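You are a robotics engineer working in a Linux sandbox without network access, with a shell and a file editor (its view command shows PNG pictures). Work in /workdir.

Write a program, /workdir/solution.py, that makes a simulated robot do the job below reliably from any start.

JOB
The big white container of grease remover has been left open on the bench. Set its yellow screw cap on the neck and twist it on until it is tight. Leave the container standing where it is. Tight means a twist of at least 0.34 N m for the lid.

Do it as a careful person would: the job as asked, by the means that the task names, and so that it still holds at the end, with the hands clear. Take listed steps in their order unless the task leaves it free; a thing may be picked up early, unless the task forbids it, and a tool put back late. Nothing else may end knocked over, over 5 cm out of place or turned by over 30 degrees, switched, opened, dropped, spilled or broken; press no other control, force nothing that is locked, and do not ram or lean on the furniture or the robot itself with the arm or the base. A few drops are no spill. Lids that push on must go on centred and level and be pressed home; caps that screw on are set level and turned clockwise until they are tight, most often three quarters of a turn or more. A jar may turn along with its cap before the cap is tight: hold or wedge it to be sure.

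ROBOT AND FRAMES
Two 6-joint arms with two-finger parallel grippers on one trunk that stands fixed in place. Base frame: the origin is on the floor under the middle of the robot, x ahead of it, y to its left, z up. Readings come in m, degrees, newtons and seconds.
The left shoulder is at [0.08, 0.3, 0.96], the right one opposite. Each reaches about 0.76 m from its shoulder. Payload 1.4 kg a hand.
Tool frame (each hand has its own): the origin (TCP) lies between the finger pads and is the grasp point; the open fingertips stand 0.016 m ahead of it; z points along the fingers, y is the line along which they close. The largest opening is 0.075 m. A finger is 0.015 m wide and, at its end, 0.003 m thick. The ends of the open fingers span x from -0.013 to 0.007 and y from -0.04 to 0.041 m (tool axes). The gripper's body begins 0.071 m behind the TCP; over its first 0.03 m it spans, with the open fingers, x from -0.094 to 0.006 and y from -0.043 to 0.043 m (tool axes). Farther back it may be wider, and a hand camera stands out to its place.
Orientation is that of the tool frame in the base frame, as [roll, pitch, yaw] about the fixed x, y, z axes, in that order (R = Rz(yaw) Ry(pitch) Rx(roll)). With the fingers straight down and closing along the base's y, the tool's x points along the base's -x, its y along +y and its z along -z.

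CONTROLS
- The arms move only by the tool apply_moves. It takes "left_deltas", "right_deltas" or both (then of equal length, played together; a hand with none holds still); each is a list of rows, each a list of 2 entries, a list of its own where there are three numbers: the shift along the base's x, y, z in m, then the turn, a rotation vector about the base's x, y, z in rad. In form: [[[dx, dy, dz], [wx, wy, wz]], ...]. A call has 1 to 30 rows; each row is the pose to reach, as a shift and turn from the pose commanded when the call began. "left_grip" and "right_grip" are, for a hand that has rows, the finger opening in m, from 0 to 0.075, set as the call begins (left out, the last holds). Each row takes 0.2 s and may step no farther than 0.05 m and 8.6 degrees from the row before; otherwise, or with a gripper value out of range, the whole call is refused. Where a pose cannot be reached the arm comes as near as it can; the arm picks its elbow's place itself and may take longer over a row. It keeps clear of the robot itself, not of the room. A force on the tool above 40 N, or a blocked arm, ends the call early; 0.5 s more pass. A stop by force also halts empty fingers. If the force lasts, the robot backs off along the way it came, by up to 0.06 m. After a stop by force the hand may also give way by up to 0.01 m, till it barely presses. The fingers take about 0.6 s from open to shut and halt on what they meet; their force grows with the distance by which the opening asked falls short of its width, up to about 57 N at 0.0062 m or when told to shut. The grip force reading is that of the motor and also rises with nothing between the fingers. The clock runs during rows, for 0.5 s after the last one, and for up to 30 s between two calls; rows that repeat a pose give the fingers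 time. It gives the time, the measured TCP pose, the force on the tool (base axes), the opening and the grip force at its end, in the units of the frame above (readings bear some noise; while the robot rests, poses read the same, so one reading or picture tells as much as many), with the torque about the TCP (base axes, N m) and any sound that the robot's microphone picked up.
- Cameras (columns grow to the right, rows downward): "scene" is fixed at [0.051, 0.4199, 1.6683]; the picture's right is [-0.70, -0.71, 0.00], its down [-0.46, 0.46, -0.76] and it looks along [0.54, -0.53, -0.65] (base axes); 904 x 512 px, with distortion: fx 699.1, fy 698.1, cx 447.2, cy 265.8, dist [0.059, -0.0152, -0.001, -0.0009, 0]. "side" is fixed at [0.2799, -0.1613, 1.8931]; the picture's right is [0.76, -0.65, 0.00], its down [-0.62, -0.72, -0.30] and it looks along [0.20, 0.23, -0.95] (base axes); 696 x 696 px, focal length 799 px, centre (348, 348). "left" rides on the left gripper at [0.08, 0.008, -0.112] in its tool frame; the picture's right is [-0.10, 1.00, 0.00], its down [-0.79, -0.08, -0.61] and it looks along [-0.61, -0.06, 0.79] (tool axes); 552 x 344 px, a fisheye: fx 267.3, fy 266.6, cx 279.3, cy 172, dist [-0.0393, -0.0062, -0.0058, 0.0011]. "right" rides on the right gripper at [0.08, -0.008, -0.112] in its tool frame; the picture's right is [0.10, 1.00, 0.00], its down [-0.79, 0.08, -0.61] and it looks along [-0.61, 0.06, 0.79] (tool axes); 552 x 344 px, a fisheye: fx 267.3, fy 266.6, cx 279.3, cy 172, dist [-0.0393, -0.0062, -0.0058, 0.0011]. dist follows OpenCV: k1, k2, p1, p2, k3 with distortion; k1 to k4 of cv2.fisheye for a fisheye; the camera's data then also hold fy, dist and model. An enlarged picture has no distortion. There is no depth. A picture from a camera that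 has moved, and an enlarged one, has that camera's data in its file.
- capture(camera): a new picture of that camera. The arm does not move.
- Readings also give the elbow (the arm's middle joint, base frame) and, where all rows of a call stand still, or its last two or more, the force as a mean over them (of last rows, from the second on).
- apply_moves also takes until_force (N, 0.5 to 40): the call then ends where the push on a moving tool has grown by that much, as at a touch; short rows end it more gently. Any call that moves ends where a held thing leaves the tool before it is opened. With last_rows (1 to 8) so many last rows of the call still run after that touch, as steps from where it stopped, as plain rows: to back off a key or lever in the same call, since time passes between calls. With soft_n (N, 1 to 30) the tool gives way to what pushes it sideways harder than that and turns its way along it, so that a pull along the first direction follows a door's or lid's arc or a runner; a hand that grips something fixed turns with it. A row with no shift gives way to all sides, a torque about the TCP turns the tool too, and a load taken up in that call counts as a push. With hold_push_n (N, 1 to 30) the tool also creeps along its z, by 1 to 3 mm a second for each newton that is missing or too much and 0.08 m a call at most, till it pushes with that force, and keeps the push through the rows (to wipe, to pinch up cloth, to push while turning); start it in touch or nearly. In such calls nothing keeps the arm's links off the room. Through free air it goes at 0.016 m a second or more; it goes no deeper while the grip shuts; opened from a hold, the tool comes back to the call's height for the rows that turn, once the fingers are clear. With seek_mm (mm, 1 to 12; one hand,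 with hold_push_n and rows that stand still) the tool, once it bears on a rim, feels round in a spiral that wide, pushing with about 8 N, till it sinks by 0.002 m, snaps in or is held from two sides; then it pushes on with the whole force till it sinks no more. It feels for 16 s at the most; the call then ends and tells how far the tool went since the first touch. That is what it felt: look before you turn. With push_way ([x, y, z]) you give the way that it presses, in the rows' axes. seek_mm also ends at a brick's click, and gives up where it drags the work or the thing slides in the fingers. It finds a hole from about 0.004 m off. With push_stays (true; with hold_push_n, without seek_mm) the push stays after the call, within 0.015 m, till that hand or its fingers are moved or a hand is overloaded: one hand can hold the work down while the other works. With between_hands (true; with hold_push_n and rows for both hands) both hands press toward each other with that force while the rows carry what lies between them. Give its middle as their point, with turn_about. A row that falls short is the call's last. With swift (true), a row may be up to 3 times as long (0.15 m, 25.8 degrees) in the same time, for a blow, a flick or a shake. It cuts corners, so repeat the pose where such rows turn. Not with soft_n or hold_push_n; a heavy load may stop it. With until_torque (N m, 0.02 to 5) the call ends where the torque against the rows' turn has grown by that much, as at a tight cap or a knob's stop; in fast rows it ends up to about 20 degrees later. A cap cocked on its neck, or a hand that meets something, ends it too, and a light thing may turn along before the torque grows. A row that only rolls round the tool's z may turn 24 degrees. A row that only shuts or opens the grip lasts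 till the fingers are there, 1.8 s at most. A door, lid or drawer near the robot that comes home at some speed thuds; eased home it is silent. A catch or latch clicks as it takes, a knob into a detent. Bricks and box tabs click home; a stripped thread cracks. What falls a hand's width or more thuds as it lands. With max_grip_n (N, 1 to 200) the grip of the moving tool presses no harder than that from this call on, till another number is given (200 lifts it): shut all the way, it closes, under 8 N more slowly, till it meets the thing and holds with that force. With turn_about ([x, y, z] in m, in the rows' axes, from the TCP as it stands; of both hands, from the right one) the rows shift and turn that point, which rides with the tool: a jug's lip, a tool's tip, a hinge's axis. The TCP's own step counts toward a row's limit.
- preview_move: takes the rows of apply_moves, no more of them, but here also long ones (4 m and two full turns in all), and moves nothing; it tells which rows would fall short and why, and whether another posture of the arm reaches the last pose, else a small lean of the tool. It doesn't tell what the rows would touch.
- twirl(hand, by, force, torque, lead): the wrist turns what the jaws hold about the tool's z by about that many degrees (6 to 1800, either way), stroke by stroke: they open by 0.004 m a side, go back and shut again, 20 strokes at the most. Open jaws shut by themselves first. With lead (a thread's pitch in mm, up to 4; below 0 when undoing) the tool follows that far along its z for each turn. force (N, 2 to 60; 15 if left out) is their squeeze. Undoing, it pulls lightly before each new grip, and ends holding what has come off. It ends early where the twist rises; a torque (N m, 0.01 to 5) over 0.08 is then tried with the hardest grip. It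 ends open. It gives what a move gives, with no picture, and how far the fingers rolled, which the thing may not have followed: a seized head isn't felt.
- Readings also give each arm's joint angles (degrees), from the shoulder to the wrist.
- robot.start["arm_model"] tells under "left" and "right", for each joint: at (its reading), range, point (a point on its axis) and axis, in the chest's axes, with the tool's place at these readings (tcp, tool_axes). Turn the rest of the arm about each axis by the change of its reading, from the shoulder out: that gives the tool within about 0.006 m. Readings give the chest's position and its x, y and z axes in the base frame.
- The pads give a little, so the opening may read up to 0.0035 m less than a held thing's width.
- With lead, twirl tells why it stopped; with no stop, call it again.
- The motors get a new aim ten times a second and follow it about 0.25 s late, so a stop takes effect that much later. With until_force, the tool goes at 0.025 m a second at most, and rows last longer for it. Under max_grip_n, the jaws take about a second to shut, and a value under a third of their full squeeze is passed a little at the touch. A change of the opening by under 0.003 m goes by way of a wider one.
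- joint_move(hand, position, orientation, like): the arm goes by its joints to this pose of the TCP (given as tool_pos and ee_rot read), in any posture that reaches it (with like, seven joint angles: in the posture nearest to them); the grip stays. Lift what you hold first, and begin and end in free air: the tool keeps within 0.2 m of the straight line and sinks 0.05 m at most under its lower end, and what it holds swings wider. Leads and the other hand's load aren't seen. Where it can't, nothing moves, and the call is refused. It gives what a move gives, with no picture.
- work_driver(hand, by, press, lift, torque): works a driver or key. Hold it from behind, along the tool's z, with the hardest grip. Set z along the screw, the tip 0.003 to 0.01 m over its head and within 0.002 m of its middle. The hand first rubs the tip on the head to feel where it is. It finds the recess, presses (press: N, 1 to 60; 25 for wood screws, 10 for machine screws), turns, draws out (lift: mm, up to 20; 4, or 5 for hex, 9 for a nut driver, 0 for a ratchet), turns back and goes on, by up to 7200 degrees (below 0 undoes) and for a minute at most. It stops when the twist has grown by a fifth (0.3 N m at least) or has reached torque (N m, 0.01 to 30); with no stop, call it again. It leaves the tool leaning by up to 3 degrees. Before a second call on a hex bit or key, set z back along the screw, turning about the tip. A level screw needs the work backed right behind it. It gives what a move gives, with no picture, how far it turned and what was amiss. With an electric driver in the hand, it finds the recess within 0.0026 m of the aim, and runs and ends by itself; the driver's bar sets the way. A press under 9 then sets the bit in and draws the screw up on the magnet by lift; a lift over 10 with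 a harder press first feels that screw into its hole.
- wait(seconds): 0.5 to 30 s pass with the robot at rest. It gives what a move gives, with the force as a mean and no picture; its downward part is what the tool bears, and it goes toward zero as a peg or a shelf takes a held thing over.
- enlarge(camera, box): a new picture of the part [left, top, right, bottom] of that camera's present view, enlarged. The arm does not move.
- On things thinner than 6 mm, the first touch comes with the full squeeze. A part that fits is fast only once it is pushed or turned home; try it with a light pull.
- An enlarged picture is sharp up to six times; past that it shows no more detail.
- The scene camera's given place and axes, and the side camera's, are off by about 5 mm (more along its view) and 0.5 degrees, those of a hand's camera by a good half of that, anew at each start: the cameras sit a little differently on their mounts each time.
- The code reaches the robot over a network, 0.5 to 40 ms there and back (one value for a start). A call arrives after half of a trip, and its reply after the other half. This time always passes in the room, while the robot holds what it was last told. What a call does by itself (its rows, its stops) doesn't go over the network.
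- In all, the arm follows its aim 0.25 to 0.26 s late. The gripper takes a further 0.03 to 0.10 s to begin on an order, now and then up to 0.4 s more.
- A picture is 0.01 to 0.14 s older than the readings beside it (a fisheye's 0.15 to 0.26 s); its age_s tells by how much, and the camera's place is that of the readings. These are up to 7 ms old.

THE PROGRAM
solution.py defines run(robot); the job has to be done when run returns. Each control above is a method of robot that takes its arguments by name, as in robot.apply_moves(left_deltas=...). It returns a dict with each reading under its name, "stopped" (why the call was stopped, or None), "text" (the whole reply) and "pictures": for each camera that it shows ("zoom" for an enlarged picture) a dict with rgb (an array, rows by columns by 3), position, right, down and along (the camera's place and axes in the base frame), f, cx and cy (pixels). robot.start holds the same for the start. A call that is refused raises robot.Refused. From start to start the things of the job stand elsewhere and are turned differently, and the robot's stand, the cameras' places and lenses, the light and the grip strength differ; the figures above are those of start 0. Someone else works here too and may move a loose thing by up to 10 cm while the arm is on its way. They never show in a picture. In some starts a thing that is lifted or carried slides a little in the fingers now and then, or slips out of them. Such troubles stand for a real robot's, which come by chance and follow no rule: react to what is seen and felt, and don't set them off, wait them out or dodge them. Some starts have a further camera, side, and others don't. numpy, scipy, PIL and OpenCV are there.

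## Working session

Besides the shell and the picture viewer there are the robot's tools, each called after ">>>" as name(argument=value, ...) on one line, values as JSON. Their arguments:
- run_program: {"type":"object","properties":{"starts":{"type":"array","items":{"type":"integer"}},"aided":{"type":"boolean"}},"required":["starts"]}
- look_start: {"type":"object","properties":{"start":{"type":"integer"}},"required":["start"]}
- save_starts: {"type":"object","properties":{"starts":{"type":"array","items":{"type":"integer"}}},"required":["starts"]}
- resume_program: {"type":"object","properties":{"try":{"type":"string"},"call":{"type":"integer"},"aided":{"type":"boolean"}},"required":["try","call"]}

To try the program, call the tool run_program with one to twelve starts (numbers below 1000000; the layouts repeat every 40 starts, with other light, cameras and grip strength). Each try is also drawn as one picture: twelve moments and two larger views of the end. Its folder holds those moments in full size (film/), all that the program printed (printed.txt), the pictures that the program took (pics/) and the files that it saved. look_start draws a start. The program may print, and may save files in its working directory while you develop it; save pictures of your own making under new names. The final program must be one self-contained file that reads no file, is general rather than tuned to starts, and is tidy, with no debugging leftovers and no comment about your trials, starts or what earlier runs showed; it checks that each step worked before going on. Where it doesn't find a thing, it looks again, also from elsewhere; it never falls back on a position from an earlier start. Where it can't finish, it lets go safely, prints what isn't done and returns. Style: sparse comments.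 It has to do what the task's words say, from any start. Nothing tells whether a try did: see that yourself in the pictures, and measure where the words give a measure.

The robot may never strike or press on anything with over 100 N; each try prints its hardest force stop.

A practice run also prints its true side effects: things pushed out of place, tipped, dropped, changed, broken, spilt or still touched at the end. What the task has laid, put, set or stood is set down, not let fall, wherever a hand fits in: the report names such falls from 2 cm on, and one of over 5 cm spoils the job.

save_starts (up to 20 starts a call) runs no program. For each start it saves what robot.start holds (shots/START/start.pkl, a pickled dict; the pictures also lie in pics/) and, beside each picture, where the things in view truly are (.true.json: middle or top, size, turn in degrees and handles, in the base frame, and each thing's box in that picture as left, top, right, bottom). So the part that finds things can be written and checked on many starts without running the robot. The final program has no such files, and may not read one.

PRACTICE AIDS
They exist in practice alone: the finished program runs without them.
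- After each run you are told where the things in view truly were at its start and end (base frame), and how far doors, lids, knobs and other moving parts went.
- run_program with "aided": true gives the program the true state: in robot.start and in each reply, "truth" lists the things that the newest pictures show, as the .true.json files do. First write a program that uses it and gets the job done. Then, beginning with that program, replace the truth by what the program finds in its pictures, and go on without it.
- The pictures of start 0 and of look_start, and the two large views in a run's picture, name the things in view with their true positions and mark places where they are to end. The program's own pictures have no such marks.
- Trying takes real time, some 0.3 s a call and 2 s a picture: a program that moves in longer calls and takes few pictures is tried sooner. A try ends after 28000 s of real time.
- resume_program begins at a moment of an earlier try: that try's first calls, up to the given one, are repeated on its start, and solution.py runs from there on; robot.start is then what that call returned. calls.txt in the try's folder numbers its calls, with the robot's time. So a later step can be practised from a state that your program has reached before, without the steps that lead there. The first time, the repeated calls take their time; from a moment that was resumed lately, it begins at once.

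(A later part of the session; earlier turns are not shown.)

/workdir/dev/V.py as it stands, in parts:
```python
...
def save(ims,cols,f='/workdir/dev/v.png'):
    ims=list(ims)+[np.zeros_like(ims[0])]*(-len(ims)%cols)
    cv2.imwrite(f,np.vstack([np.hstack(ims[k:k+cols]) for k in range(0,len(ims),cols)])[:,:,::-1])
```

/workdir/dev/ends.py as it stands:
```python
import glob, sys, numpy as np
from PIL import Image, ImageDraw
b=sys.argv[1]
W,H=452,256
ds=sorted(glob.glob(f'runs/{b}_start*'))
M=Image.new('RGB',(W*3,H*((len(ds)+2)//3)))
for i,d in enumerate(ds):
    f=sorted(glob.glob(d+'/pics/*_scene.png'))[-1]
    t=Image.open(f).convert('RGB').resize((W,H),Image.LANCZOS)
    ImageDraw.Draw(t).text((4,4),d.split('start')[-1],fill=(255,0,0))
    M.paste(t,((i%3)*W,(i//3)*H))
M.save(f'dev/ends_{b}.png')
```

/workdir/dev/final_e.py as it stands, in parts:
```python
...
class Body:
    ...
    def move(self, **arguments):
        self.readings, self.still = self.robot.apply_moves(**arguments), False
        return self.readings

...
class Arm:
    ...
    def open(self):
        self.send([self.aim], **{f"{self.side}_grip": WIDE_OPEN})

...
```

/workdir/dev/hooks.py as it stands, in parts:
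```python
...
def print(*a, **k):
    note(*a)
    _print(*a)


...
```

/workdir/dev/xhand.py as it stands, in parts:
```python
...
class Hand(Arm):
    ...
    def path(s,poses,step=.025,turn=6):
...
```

View /workdir/dev/setback_270857.png

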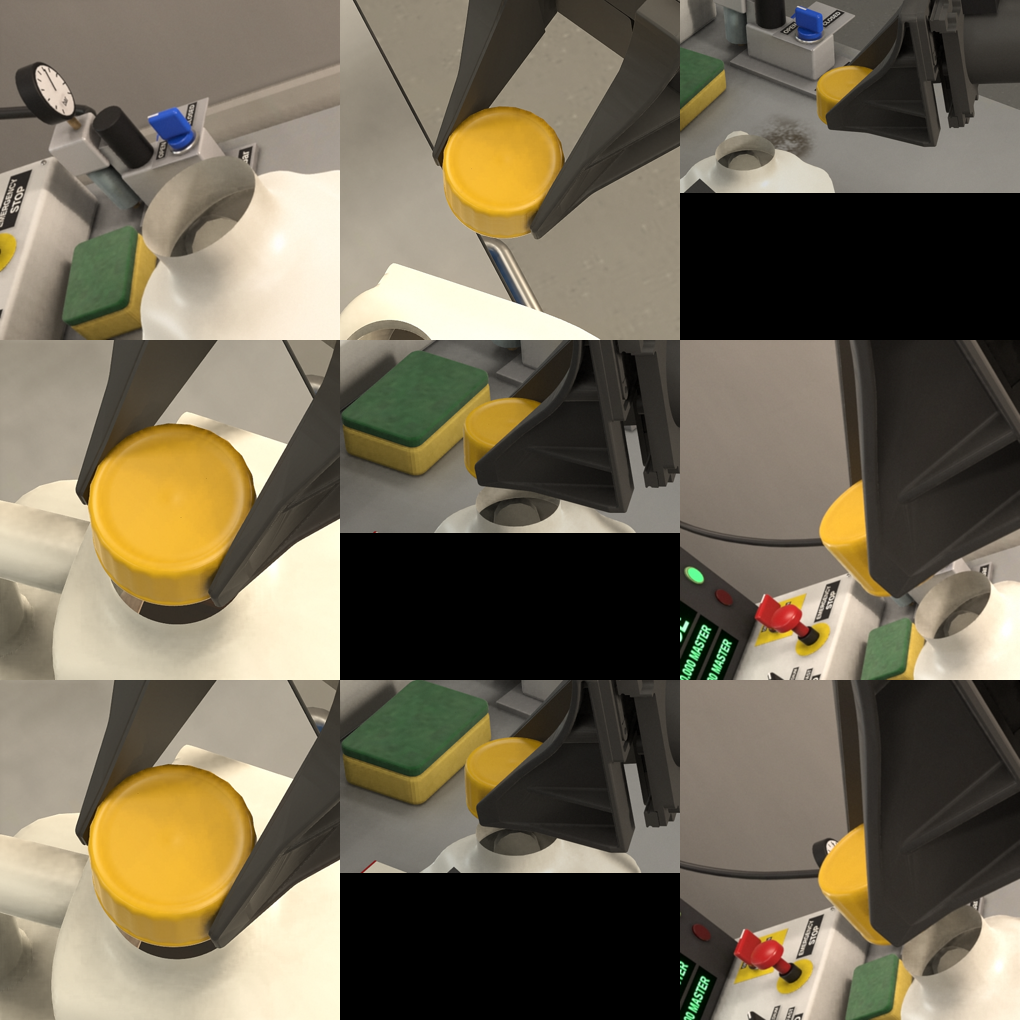

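>>> run_program(starts=[234789,230070,198751,401312,469113,937954,191435,760116,579677,729438,926599,817604])

```text
start 234789: the program ran to its end; ended at 283 s after 244 calls; force stops 0; side effects: none; picture: runs/056_start234789/film.png
truly, at the start (base frame, m): grease remover container middle [0.663, 0.078, 0.941], turned -168.0 degrees; lid middle [0.726, -0.14, 0.811], turned -90.0 degrees; tool drawer middle [0.753, -0.18, 0.687], slid to 0.0 (shut 0.0, open 0.36)
truly, at the end (base frame, m): grease remover container middle [0.663, 0.078, 0.941], turned -170.0 degrees; lid middle [0.663, 0.078, 1.076], turned 13.0 degrees; tool drawer middle [0.753, -0.18, 0.687], slid to 0.0 (shut 0.0, open 0.36)
truly, parts that move: tool drawer slides from 0 (shut) to 360 (open) mm: 0 at the start, 0 to 0 on the way, 0 at the end; height gauge lever turns from 0 (shut) to 60 (open) degrees: -0 at the start, -0 to -0 on the way, -0 at the end; gauge platen slides from 0 (shut) to 55 (open) mm: -0 at the start, -0 to -0 on the way, -0 at the end; air valve turns from 0 (shut) to 90 (open) degrees: 0 at the start, 0 to 0 on the way, 0 at the end; belt speed dial turns from 0 (shut) to 120 (open) degrees: 60 at the start, 60 to 60 on the way, 60 at the end; reset button slides from 0 (shut) to 4 (open) mm: -0 at the start, -0 to -0 on the way, -0 at the end; mastering button slides from 0 (shut) to 4 (open) mm: -0 at the start, -0 to -0 on the way, -0 at the end
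Done: the cap is on the container, tightened to about 0.44 N m.

start 230070: the program ran to its end; ended at 308 s after 270 calls; force stops 0; side effects: none; picture: runs/056_start230070/film.png
truly, at the start (base frame, m): grease remover container middle [0.623, 0.248, 0.941], turned 76.0 degrees; lid middle [0.63, 0.01, 0.811], turned -90.0 degrees; tool drawer middle [0.703, -0.18, 0.687], slid to 0.0 (shut 0.0, open 0.36)
truly, at the end (base frame, m): grease remover container middle [0.622, 0.248, 0.941], turned 73.0 degrees; lid middle [0.622, 0.248, 1.076], turned 22.0 degrees; tool drawer middle [0.703, -0.18, 0.687], slid to 0.0 (shut 0.0, open 0.36)
truly, parts that move: tool drawer slides from 0 (shut) to 360 (open) mm: 0 at the start, 0 to 0 on the way, 0 at the end; height gauge lever turns from 0 (shut) to 60 (open) degrees: -0 at the start, -0 to -0 on the way, -0 at the end; gauge platen slides from 0 (shut) to 55 (open) mm: -0 at the start, -0 to -0 on the way, -0 at the end; height gauge zero button slides from 0 (shut) to 4 (open) mm: -0 at the start, -0 to -0 on the way, -0 at the end
Setback: the cap is not where it was seen.
Done: the cap is on the container, tightened to about 0.48 N m.

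start 198751: the program ran to its end; ended at 250 s after 207 calls; force stops 0; side effects: none; picture: runs/056_start198751/film.png
truly, at the start (base frame, m): grease remover container middle [0.671, 0.123, 0.941], turned -167.0 degrees; lid middle [0.535, -0.09, 0.811], turned -90.0 degrees; tool drawer middle [0.653, -0.13, 0.687], slid to 0.0 (shut 0.0, open 0.36); inspection pad middle [0.812, -0.15, 0.804], turned -87.0 degrees
truly, at the end (base frame, m): grease remover container middle [0.673, 0.125, 0.941], turned -172.0 degrees; tool drawer middle [0.653, -0.13, 0.687], slid to 0.0 (shut 0.0, open 0.36); lid middle [0.673, 0.125, 1.076], turned 12.0 degrees; inspection pad middle [0.812, -0.15, 0.804], turned -87.0 degrees
truly, parts that move: tool drawer slides from 0 (shut) to 360 (open) mm: 0 at the start, 0 to 0 on the way, 0 at the end; height gauge lever turns from 0 (shut) to 60 (open) degrees: -0 at the start, -0 to -0 on the way, -0 at the end; gauge platen slides from 0 (shut) to 55 (open) mm: -0 at the start, -0 to -0 on the way, -0 at the end; height gauge zero button slides from 0 (shut) to 4 (open) mm: -0 at the start, -0 to -0 on the way, -0 at the end; air valve turns from 0 (shut) to 90 (open) degrees: 0 at the start, 0 to 0 on the way, 0 at the end
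Done: the cap is on the container, tightened to about 0.50 N m.

start 401312: the program ran to its end; ended at 307 s after 255 calls; force stops 0; side effects: none; picture: runs/056_start401312/film.png
truly, at the start (base frame, m): grease remover container middle [0.709, 0.103, 0.941], turned 170.0 degrees; lid middle [0.63, -0.083, 0.811], turned -90.0 degrees; tool drawer middle [0.703, -0.08, 0.687], slid to 0.0 (shut 0.0, open 0.36)
truly, at the end (base frame, m): grease remover container middle [0.707, 0.101, 0.941], turned 166.0 degrees; lid middle [0.707, 0.101, 1.076], turned -4.0 degrees; tool drawer middle [0.703, -0.08, 0.687], slid to 0.0 (shut 0.0, open 0.36)
truly, parts that move: tool drawer slides from 0 (shut) to 360 (open) mm: 0 at the start, 0 to 0 on the way, 0 at the end; height gauge lever turns from 0 (shut) to 60 (open) degrees: -0 at the start, -0 to -0 on the way, -0 at the end; air valve turns from 0 (shut) to 90 (open) degrees: 0 at the start, 0 to 0 on the way, 0 at the end; gauge platen slides from 0 (shut) to 55 (open) mm: -0 at the start, -0 to -0 on the way, -0 at the end; mastering button slides from 0 (shut) to 4 (open) mm: -0 at the start, -0 to -0 on the way, -0 at the end; gauge start button slides from 0 (shut) to 4 (open) mm: -0 at the start, -0 to -0 on the way, -0 at the end; height gauge zero button slides from 0 (shut) to 4 (open) mm: -0 at the start, -0 to -0 on the way, -0 at the end
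Done: the cap is on the container, tightened to about 0.58 N m.

start 469113: the program ran to its end; ended at 277 s after 237 calls; force stops 0; side effects: none; picture: runs/056_start469113/film.png
truly, at the start (base frame, m): grease remover container middle [0.639, 0.065, 0.941], turned -84.0 degrees; lid middle [0.683, -0.14, 0.811], turned -90.0 degrees; tool drawer middle [0.703, -0.18, 0.687], slid to 0.0 (shut 0.0, open 0.36)
truly, at the end (base frame, m): grease remover container middle [0.639, 0.065, 0.941], turned -85.0 degrees; lid middle [0.639, 0.065, 1.076], turned 17.0 degrees; tool drawer middle [0.703, -0.18, 0.687], slid to 0.0 (shut 0.0, open 0.36)
truly, parts that move: tool drawer slides from 0 (shut) to 360 (open) mm: 0 at the start, 0 to 0 on the way, 0 at the end; height gauge lever turns from 0 (shut) to 60 (open) degrees: -0 at the start, -0 to -0 on the way, -0 at the end; gauge platen slides from 0 (shut) to 55 (open) mm: -0 at the start, -0 to -0 on the way, -0 at the end; air valve turns from 0 (shut) to 90 (open) degrees: 0 at the start, 0 to 0 on the way, 0 at the end; gauge start button slides from 0 (shut) to 4 (open) mm: -0 at the start, -0 to -0 on the way, -0 at the end; mastering button slides from 0 (shut) to 4 (open) mm: -0 at the start, -0 to -0 on the way, -0 at the end; height gauge zero button slides from 0 (shut) to 4 (open) mm: -0 at the start, -0 to -0 on the way, -0 at the end; reset button slides from 0 (shut) to 4 (open) mm: -0 at the start, -0 to -0 on the way, -0 at the end
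Done: the cap is on the container, tightened to about 0.47 N m.

start 937954: the program ran to its end; ended at 288 s after 250 calls; force stops 0; side effects: none; picture: runs/056_start937954/film.png
truly, at the start (base frame, m): grease remover container middle [0.654, 0.1, 0.941], turned -96.0 degrees; lid middle [0.68, -0.091, 0.811], turned -90.0 degrees; tool drawer middle [0.753, -0.18, 0.687], slid to 0.0 (shut 0.0, open 0.36)
truly, at the end (base frame, m): grease remover container middle [0.654, 0.1, 0.941], turned -98.0 degrees; lid middle [0.654, 0.1, 1.076], turned 5.0 degrees; tool drawer middle [0.753, -0.18, 0.687], slid to 0.0 (shut 0.0, open 0.36)
truly, parts that move: tool drawer slides from 0 (shut) to 360 (open) mm: 0 at the start, 0 to 0 on the way, 0 at the end; height gauge lever turns from 0 (shut) to 60 (open) degrees: -0 at the start, -0 to -0 on the way, -0 at the end; gauge platen slides from 0 (shut) to 55 (open) mm: -0 at the start, -0 to -0 on the way, -0 at the end; height gauge zero button slides from 0 (shut) to 4 (open) mm: -0 at the start, -0 to -0 on the way, -0 at the end
Done: the cap is on the container, tightened to about 0.44 N m.

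start 191435: the program ran to its end; ended at 281 s after 238 calls; force stops 0; side effects: none; picture: runs/056_start191435/film.png
truly, at the start (base frame, m): grease remover container middle [0.709, 0.068, 0.941], turned 159.0 degrees; lid middle [0.63, -0.176, 0.811], turned -90.0 degrees; tool drawer middle [0.703, -0.18, 0.687], slid to 0.0 (shut 0.0, open 0.36)
truly, at the end (base frame, m): grease remover container middle [0.709, 0.068, 0.941], turned 158.0 degrees; tool drawer middle [0.703, -0.18, 0.687], slid to 0.0 (shut 0.0, open 0.36); lid middle [0.709, 0.068, 1.076], turned 2.0 degrees
truly, parts that move: tool drawer slides from 0 (shut) to 360 (open) mm: 0 at the start, 0 to 0 on the way, 0 at the end; height gauge lever turns from 0 (shut) to 60 (open) degrees: -0 at the start, -0 to -0 on the way, -0 at the end; gauge platen slides from 0 (shut) to 55 (open) mm: -0 at the start, -0 to -0 on the way, -0 at the end; air valve turns from 0 (shut) to 90 (open) degrees: 0 at the start, 0 to 0 on the way, 0 at the end; mastering button slides from 0 (shut) to 4 (open) mm: -0 at the start, -0 to -0 on the way, -0 at the end; gauge start button slides from 0 (shut) to 4 (open) mm: -0 at the start, -0 to -0 on the way, -0 at the end; reset button slides from 0 (shut) to 4 (open) mm: -0 at the start, -0 to -0 on the way, -0 at the end; height gauge zero button slides from 0 (shut) to 4 (open) mm: -0 at the start, -0 to -0 on the way, -0 at the end
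Done: the cap is on the container, tightened to about 0.46 N m.

start 760116: the program ran to its end; ended at 294 s after 253 calls; force stops 0; side effects: none; picture: runs/056_start760116/film.png
truly, at the start (base frame, m): grease remover container middle [0.688, 0.312, 0.941], turned -39.0 degrees; lid middle [0.63, 0.08, 0.811], turned -90.0 degrees; tool drawer middle [0.703, -0.13, 0.687], slid to 0.0 (shut 0.0, open 0.36)
truly, at the end (base frame, m): grease remover container middle [0.687, 0.312, 0.941], turned -41.0 degrees; lid middle [0.687, 0.312, 1.076], turned 28.0 degrees; tool drawer middle [0.703, -0.13, 0.687], slid to 0.0 (shut 0.0, open 0.36)
truly, parts that move: tool drawer slides from 0 (shut) to 360 (open) mm: 0 at the start, 0 to 0 on the way, 0 at the end; height gauge lever turns from 0 (shut) to 60 (open) degrees: -0 at the start, -0 to -0 on the way, -0 at the end; gauge platen slides from 0 (shut) to 55 (open) mm: -0 at the start, -0 to -0 on the way, -0 at the end; height gauge zero button slides from 0 (shut) to 4 (open) mm: -0 at the start, -0 to -0 on the way, -0 at the end; air valve turns from 0 (shut) to 90 (open) degrees: 0 at the start, 0 to 0 on the way, 0 at the end
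Done: the cap is on the container, tightened to about 0.49 N m.

start 579677: the program ran to its end; ended at 308 s after 256 calls; force stops 0; side effects: none; picture: runs/056_start579677/film.png
truly, at the start (base frame, m): grease remover container middle [0.658, 0.223, 0.941], turned 61.0 degrees; lid middle [0.63, 0.034, 0.811], turned -90.0 degrees; tool drawer middle [0.703, -0.08, 0.687], slid to 0.0 (shut 0.0, open 0.36)
truly, at the end (base frame, m): grease remover container middle [0.657, 0.223, 0.941], turned 58.0 degrees; lid middle [0.657, 0.223, 1.076], turned 28.0 degrees; tool drawer middle [0.703, -0.08, 0.687], slid to 0.0 (shut 0.0, open 0.36)
truly, parts that move: tool drawer slides from 0 (shut) to 360 (open) mm: 0 at the start, 0 to 0 on the way, 0 at the end; height gauge lever turns from 0 (shut) to 60 (open) degrees: -0 at the start, -0 to -0 on the way, -0 at the end; gauge platen slides from 0 (shut) to 55 (open) mm: -0 at the start, -0 to -0 on the way, -0 at the end; air valve turns from 0 (shut) to 90 (open) degrees: 0 at the start, 0 to 0 on the way, 0 at the end
Done: the cap is on the container, tightened to about 0.63 N m.

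start 729438: the program ran to its end; ended at 308 s after 260 calls; force stops 0; side effects: none; picture: runs/056_start729438/film.png
truly, at the start (base frame, m): grease remover container middle [0.741, 0.153, 0.941], turned 124.0 degrees; lid middle [0.63, -0.093, 0.811], turned -90.0 degrees; tool drawer middle [0.703, -0.08, 0.687], slid to 0.0 (shut 0.0, open 0.36)
truly, at the end (base frame, m): grease remover container middle [0.742, 0.155, 0.941], turned 122.0 degrees; lid middle [0.742, 0.155, 1.076], turned 7.0 degrees; tool drawer middle [0.703, -0.08, 0.687], slid to 0.0 (shut 0.0, open 0.36)
truly, parts that move: tool drawer slides from 0 (shut) to 360 (open) mm: 0 at the start, 0 to 0 on the way, 0 at the end; height gauge lever turns from 0 (shut) to 60 (open) degrees: -0 at the start, -0 to -0 on the way, -0 at the end; air valve turns from 0 (shut) to 90 (open) degrees: 0 at the start, 0 to 0 on the way, 0 at the end; gauge platen slides from 0 (shut) to 55 (open) mm: -0 at the start, -0 to -0 on the way, -0 at the end; mastering button slides from 0 (shut) to 4 (open) mm: -0 at the start, -0 to -0 on the way, -0 at the end; reset button slides from 0 (shut) to 4 (open) mm: -0 at the start, -0 to -0 on the way, -0 at the end; gauge start button slides from 0 (shut) to 4 (open) mm: -0 at the start, -0 to -0 on the way, -0 at the end; belt speed dial turns from 0 (shut) to 120 (open) degrees: 60 at the start, 60 to 60 on the way, 60 at the end
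Done: the cap is on the container, tightened to about 0.49 N m.

start 926599: the program ran to its end; ended at 276 s after 242 calls; force stops 0; side effects: none; picture: runs/056_start926599/film.png
truly, at the start (base frame, m): grease remover container middle [0.613, 0.09, 0.941], turned 101.0 degrees; lid middle [0.646, -0.14, 0.811], turned -90.0 degrees; tool drawer middle [0.653, -0.18, 0.687], slid to 0.0 (shut 0.0, open 0.36); inspection pad middle [0.812, -0.2, 0.804], turned -87.0 degrees
truly, at the end (base frame, m): grease remover container middle [0.613, 0.09, 0.941], turned 99.0 degrees; tool drawer middle [0.653, -0.18, 0.687], slid to 0.0 (shut 0.0, open 0.36); lid middle [0.613, 0.09, 1.076], turned 18.0 degrees; inspection pad middle [0.812, -0.2, 0.804], turned -87.0 degrees
truly, parts that move: tool drawer slides from 0 (shut) to 360 (open) mm: 0 at the start, 0 to 0 on the way, 0 at the end; height gauge lever turns from 0 (shut) to 60 (open) degrees: -0 at the start, -0 to -0 on the way, -0 at the end; gauge platen slides from 0 (shut) to 55 (open) mm: -0 at the start, -0 to -0 on the way, -0 at the end; air valve turns from 0 (shut) to 90 (open) degrees: 0 at the start, 0 to 0 on the way, 0 at the end; gauge start button slides from 0 (shut) to 4 (open) mm: -0 at the start, -0 to -0 on the way, -0 at the end; mastering button slides from 0 (shut) to 4 (open) mm: -0 at the start, -0 to -0 on the way, -0 at the end; reset button slides from 0 (shut) to 4 (open) mm: -0 at the start, -0 to -0 on the way, -0 at the end; height gauge zero button slides from 0 (shut) to 4 (open) mm: -0 at the start, -0 to -0 on the way, -0 at the end
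Done: the cap is on the container, tightened to about 0.47 N m.

start 817604: the program ran to its end; ended at 321 s after 269 calls; force stops 0; side effects: none; picture: runs/056_start817604/film.png
truly, at the start (base frame, m): grease remover container middle [0.744, 0.12, 0.941], turned 173.0 degrees; lid middle [0.667, -0.09, 0.811], turned -90.0 degrees; tool drawer middle [0.703, -0.13, 0.687], slid to 0.0 (shut 0.0, open 0.36)
truly, at the end (base frame, m): grease remover container middle [0.744, 0.125, 0.941], turned 149.0 degrees; tool drawer middle [0.703, -0.13, 0.687], slid to 0.0 (shut 0.0, open 0.36); lid middle [0.744, 0.125, 1.076], turned -14.0 degrees
truly, parts that move: tool drawer slides from 0 (shut) to 360 (open) mm: 0 at the start, 0 to 0 on the way, 0 at the end; height gauge lever turns from 0 (shut) to 60 (open) degrees: -0 at the start, -0 to -0 on the way, -0 at the end; gauge platen slides from 0 (shut) to 55 (open) mm: -0 at the start, -0 to -0 on the way, -0 at the end; air valve turns from 0 (shut) to 90 (open) degrees: 0 at the start, 0 to 0 on the way, 0 at the end; gauge start button slides from 0 (shut) to 4 (open) mm: -0 at the start, -0 to -0 on the way, -0 at the end; mastering button slides from 0 (shut) to 4 (open) mm: -0 at the start, -0 to -0 on the way, -0 at the end; height gauge zero button slides from 0 (shut) to 4 (open) mm: -0 at the start, -0 to -0 on the way, -0 at the end; reset button slides from 0 (shut) to 4 (open) mm: -0 at the start, -0 to -0 on the way, -0 at the end
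Done: the cap is on the container, tightened to about 0.47 N m.
```

```bash
cd /workdir; python dev/ends.py 056; python - <<'E'
from PIL import Image, ImageDraw
import glob, os
fs=sorted(glob.glob('runs/056_start230070/pics/*.png'))
print(' '.join(os.path.basename(f)[:-4] for f in fs[:70]))
E
head -75 runs/056_start230070/calls.txt | tr '\n' ';' | sed 's/apply_moves/mv/g'; echo; tail -62 runs/056_start817604/calls.txt | tr '\n' ';' | sed 's/apply_moves/mv/g'
```

```text
000_left 000_right 000_scene 000_side 001_side 002_scene 003_zoom 004_zoom 007_side 009_zoom 010_side 011_left 012_zoom 016_left 017_zoom 020_left 021_zoom 025_left 026_zoom 032_side 033_scene 035_zoom 036_zoom 039_side 041_zoom 042_side 043_left 044_zoom 048_left 049_zoom 055_left 056_zoom 057_side 058_zoom 062_left 063_zoom 070_side 071_scene 073_zoom 074_zoom 079_side 081_zoom 082_right 083_zoom 084_zoom 087_side 089_zoom 090_side 091_left 092_zoom 096_left 097_zoom 104_left 105_zoom 106_side 107_zoom 111_left 112_zoom 113_zoom 114_zoom 115_zoom 116_zoom 119_zoom 120_zoom 121_zoom 125_zoom 126_zoom 127_zoom 130_zoom 131_zoom
1 0.1 s capture;2 0.1 s capture;3 1.4 s enlarge;4 2.8 s enlarge;5 9.4 s mv;6 9.4 s capture;7 11.3 s wait;8 11.3 s enlarge;9 11.4 s capture;10 11.5 s capture;11 11.8 s enlarge;12 14.1 s mv;13 15.1 s wait;14 15.1 s capture;15 15.3 s enlarge;16 16.9 s mv;17 17.9 s wait;18 17.9 s capture;19 18.1 s enlarge;20 19.7 s mv;21 20.8 s wait;22 20.8 s capture;23 21.0 s enlarge;24 22.1 s mv;25 22.8 s mv;26 25.1 s mv;27 29.6 s mv;28 29.6 s capture;29 29.7 s capture;30 31.7 s wait;31 31.7 s enlarge;32 33.1 s enlarge;33 39.7 s mv;34 39.7 s capture;35 41.7 s wait;36 41.7 s enlarge;37 41.8 s capture;38 42.0 s capture;39 42.2 s enlarge;40 44.5 s mv;41 45.5 s wait;42 45.5 s capture;43 45.7 s enlarge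;44 47.9 s mv;45 49.5 s mv;46 51.2 s mv;47 52.2 s wait;48 52.2 s capture;49 52.4 s enlarge;50 52.5 s capture;51 53.3 s enlarge;52 55.4 s mv;53 56.4 s wait;54 56.4 s capture;55 56.6 s enlarge;56 58.6 s mv;57 59.5 s mv;58 60.5 s mv;59 62.8 s mv;60 67.5 s mv;61 67.5 s capture;62 67.5 s capture;63 69.5 s wait;64 69.5 s enlarge;65 70.8 s enlarge;66 74.1 s mv;67 80.7 s mv;68 80.7 s capture;69 82.6 s wait;70 82.6 s enlarge;71 82.7 s capture;72 83.0 s enlarge;73 83.4 s enlarge;74 89.2 s mv;75 89.3 s capture;
208 235.8 s mv;209 237.2 s mv;210 238.6 s mv;211 240.4 s mv;212 241.8 s mv;213 245.0 s mv;214 246.1 s wait;215 246.1 s capture;216 246.3 s enlarge;217 249.8 s mv;218 250.9 s wait;219 250.9 s capture;220 251.2 s enlarge;221 253.1 s mv;222 254.1 s wait;223 255.7 s mv;224 257.0 s mv;225 258.3 s mv;226 259.7 s mv;227 261.1 s mv;228 262.5 s mv;229 263.8 s mv;230 265.1 s mv;231 266.5 s mv;232 267.8 s mv;233 269.2 s mv;234 270.5 s mv;235 271.9 s mv;236 273.2 s mv;237 275.0 s mv;238 275.9 s mv;239 277.4 s mv;240 278.5 s wait;241 278.5 s capture;242 278.7 s enlarge;243 282.4 s mv;244 283.5 s wait;245 283.5 s capture;246 283.7 s enlarge;247 285.6 s mv;248 286.7 s wait;249 288.4 s mv;250 289.8 s mv;251 291.1 s mv;252 292.5 s mv;253 293.8 s mv;254 295.1 s mv;255 296.5 s mv;256 297.8 s mv;257 299.2 s mv;258 300.5 s mv;259 301.9 s mv;260 303.6 s mv;261 305.0 s mv;262 305.9 s mv;263 306.6 s mv;264 309.0 s mv;265 314.6 s mv;266 320.1 s mv;267 321.3 s mv;268 321.3 s capture;269 321.4 s capture;
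```

View /workdir/dev/ends_056.png

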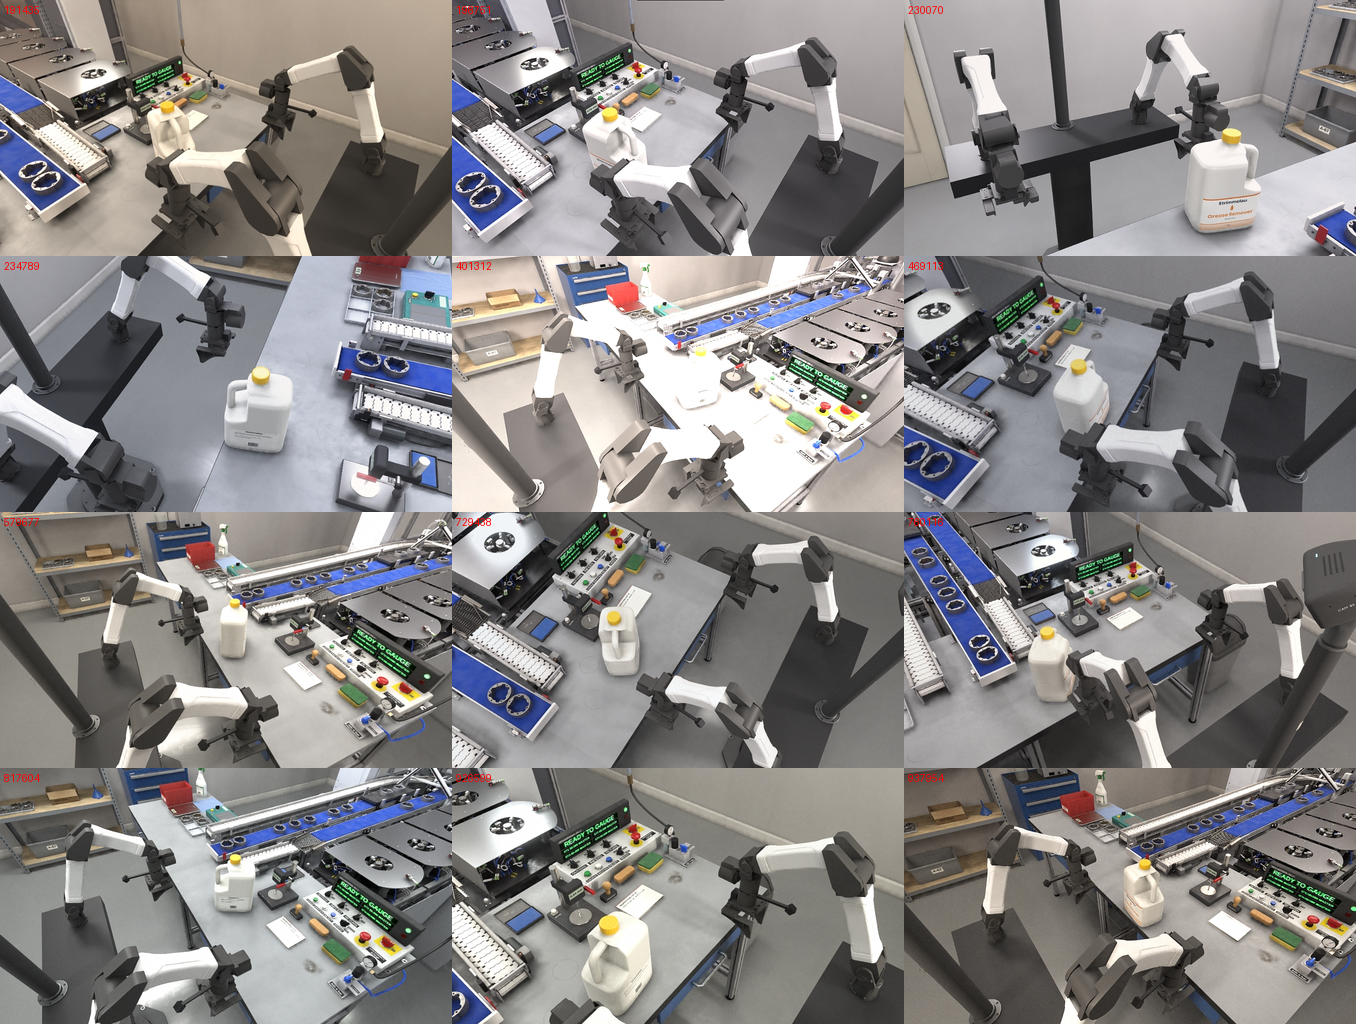

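View /workdir/runs/056_start230070/film.png

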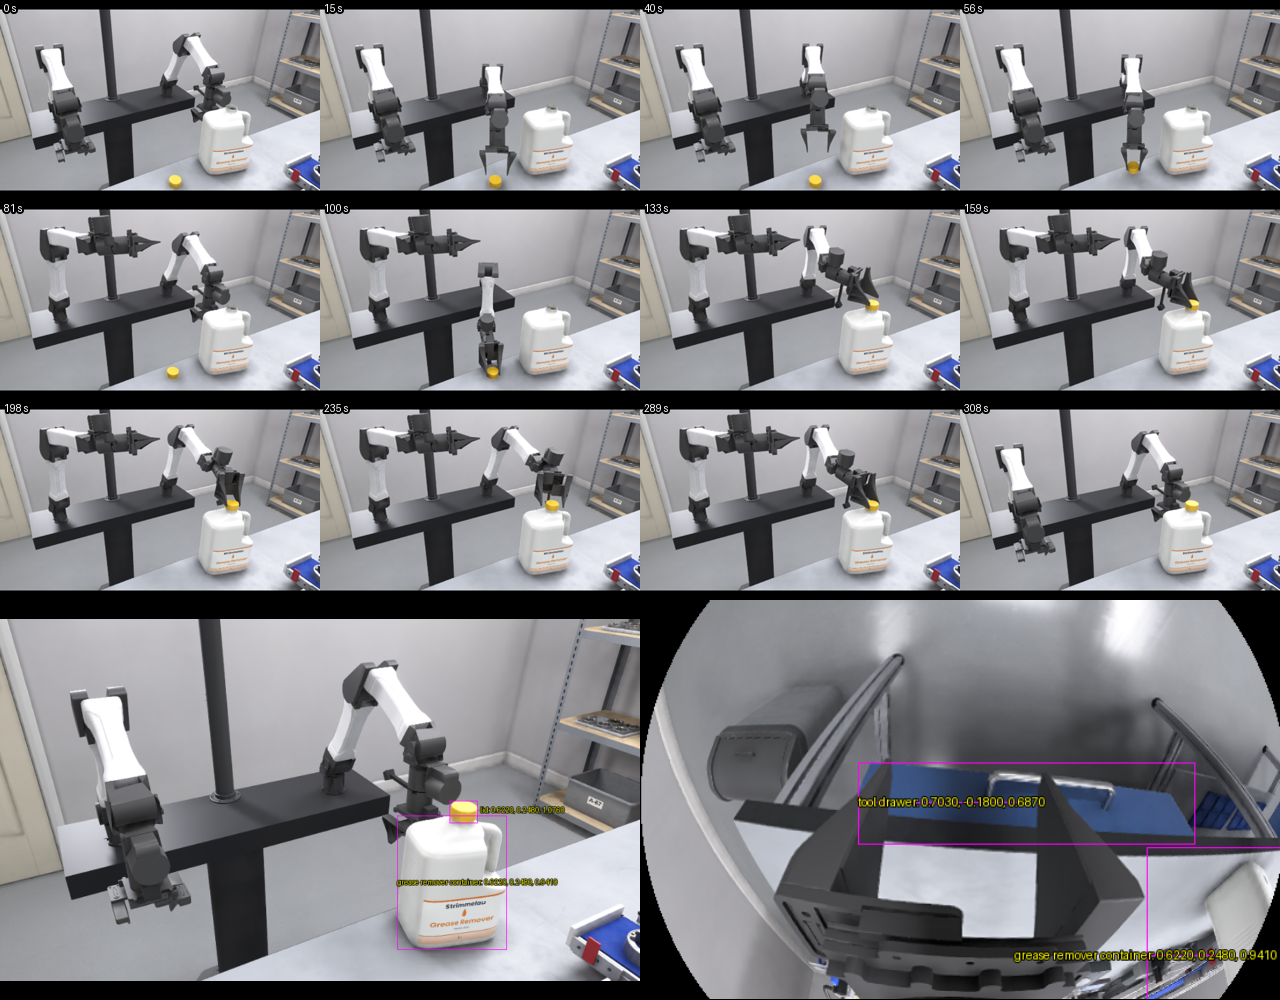

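```bash
cd /workdir; python - <<'E'
from PIL import Image
names=['011_left','012_zoom','016_left','017_zoom','021_zoom','026_zoom','044_zoom','049_zoom']
M=Image.new('RGB',(4*340,2*260))
for i,n in enumerate(names):
    t=Image.open(f'runs/056_start230070/pics/{n}.png').convert('RGB'); t.thumbnail((340,260))
    M.paste(t,((i%4)*340,(i//4)*260))
M.save('dev/setback_230070.png')
E
cmp solution.py dev/final_e.py && cmp solution.py runs/056_start817604/solution.py && echo final_in_place; grep -nE "np\.load|imread|imwrite|pickle|truth|DEV|\blog\(" solution.py | head
```

```text
final_in_place
154:            self.edge_maps[blur] = edge_ways(np.log(self.grey(blur) + 25), 0.03 / blur)
257:    grey = np.log(view.grey(1.0) + 25)
495:    grey = np.log(view.grey(0.8) + 25)
```

View /workdir/dev/setback_230070.png

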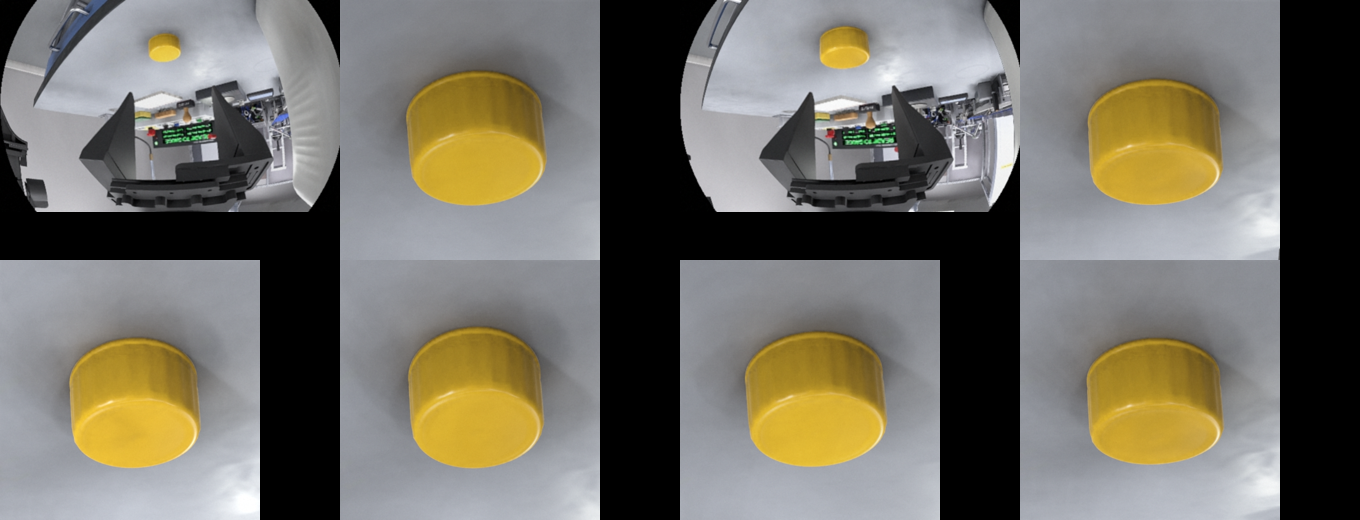

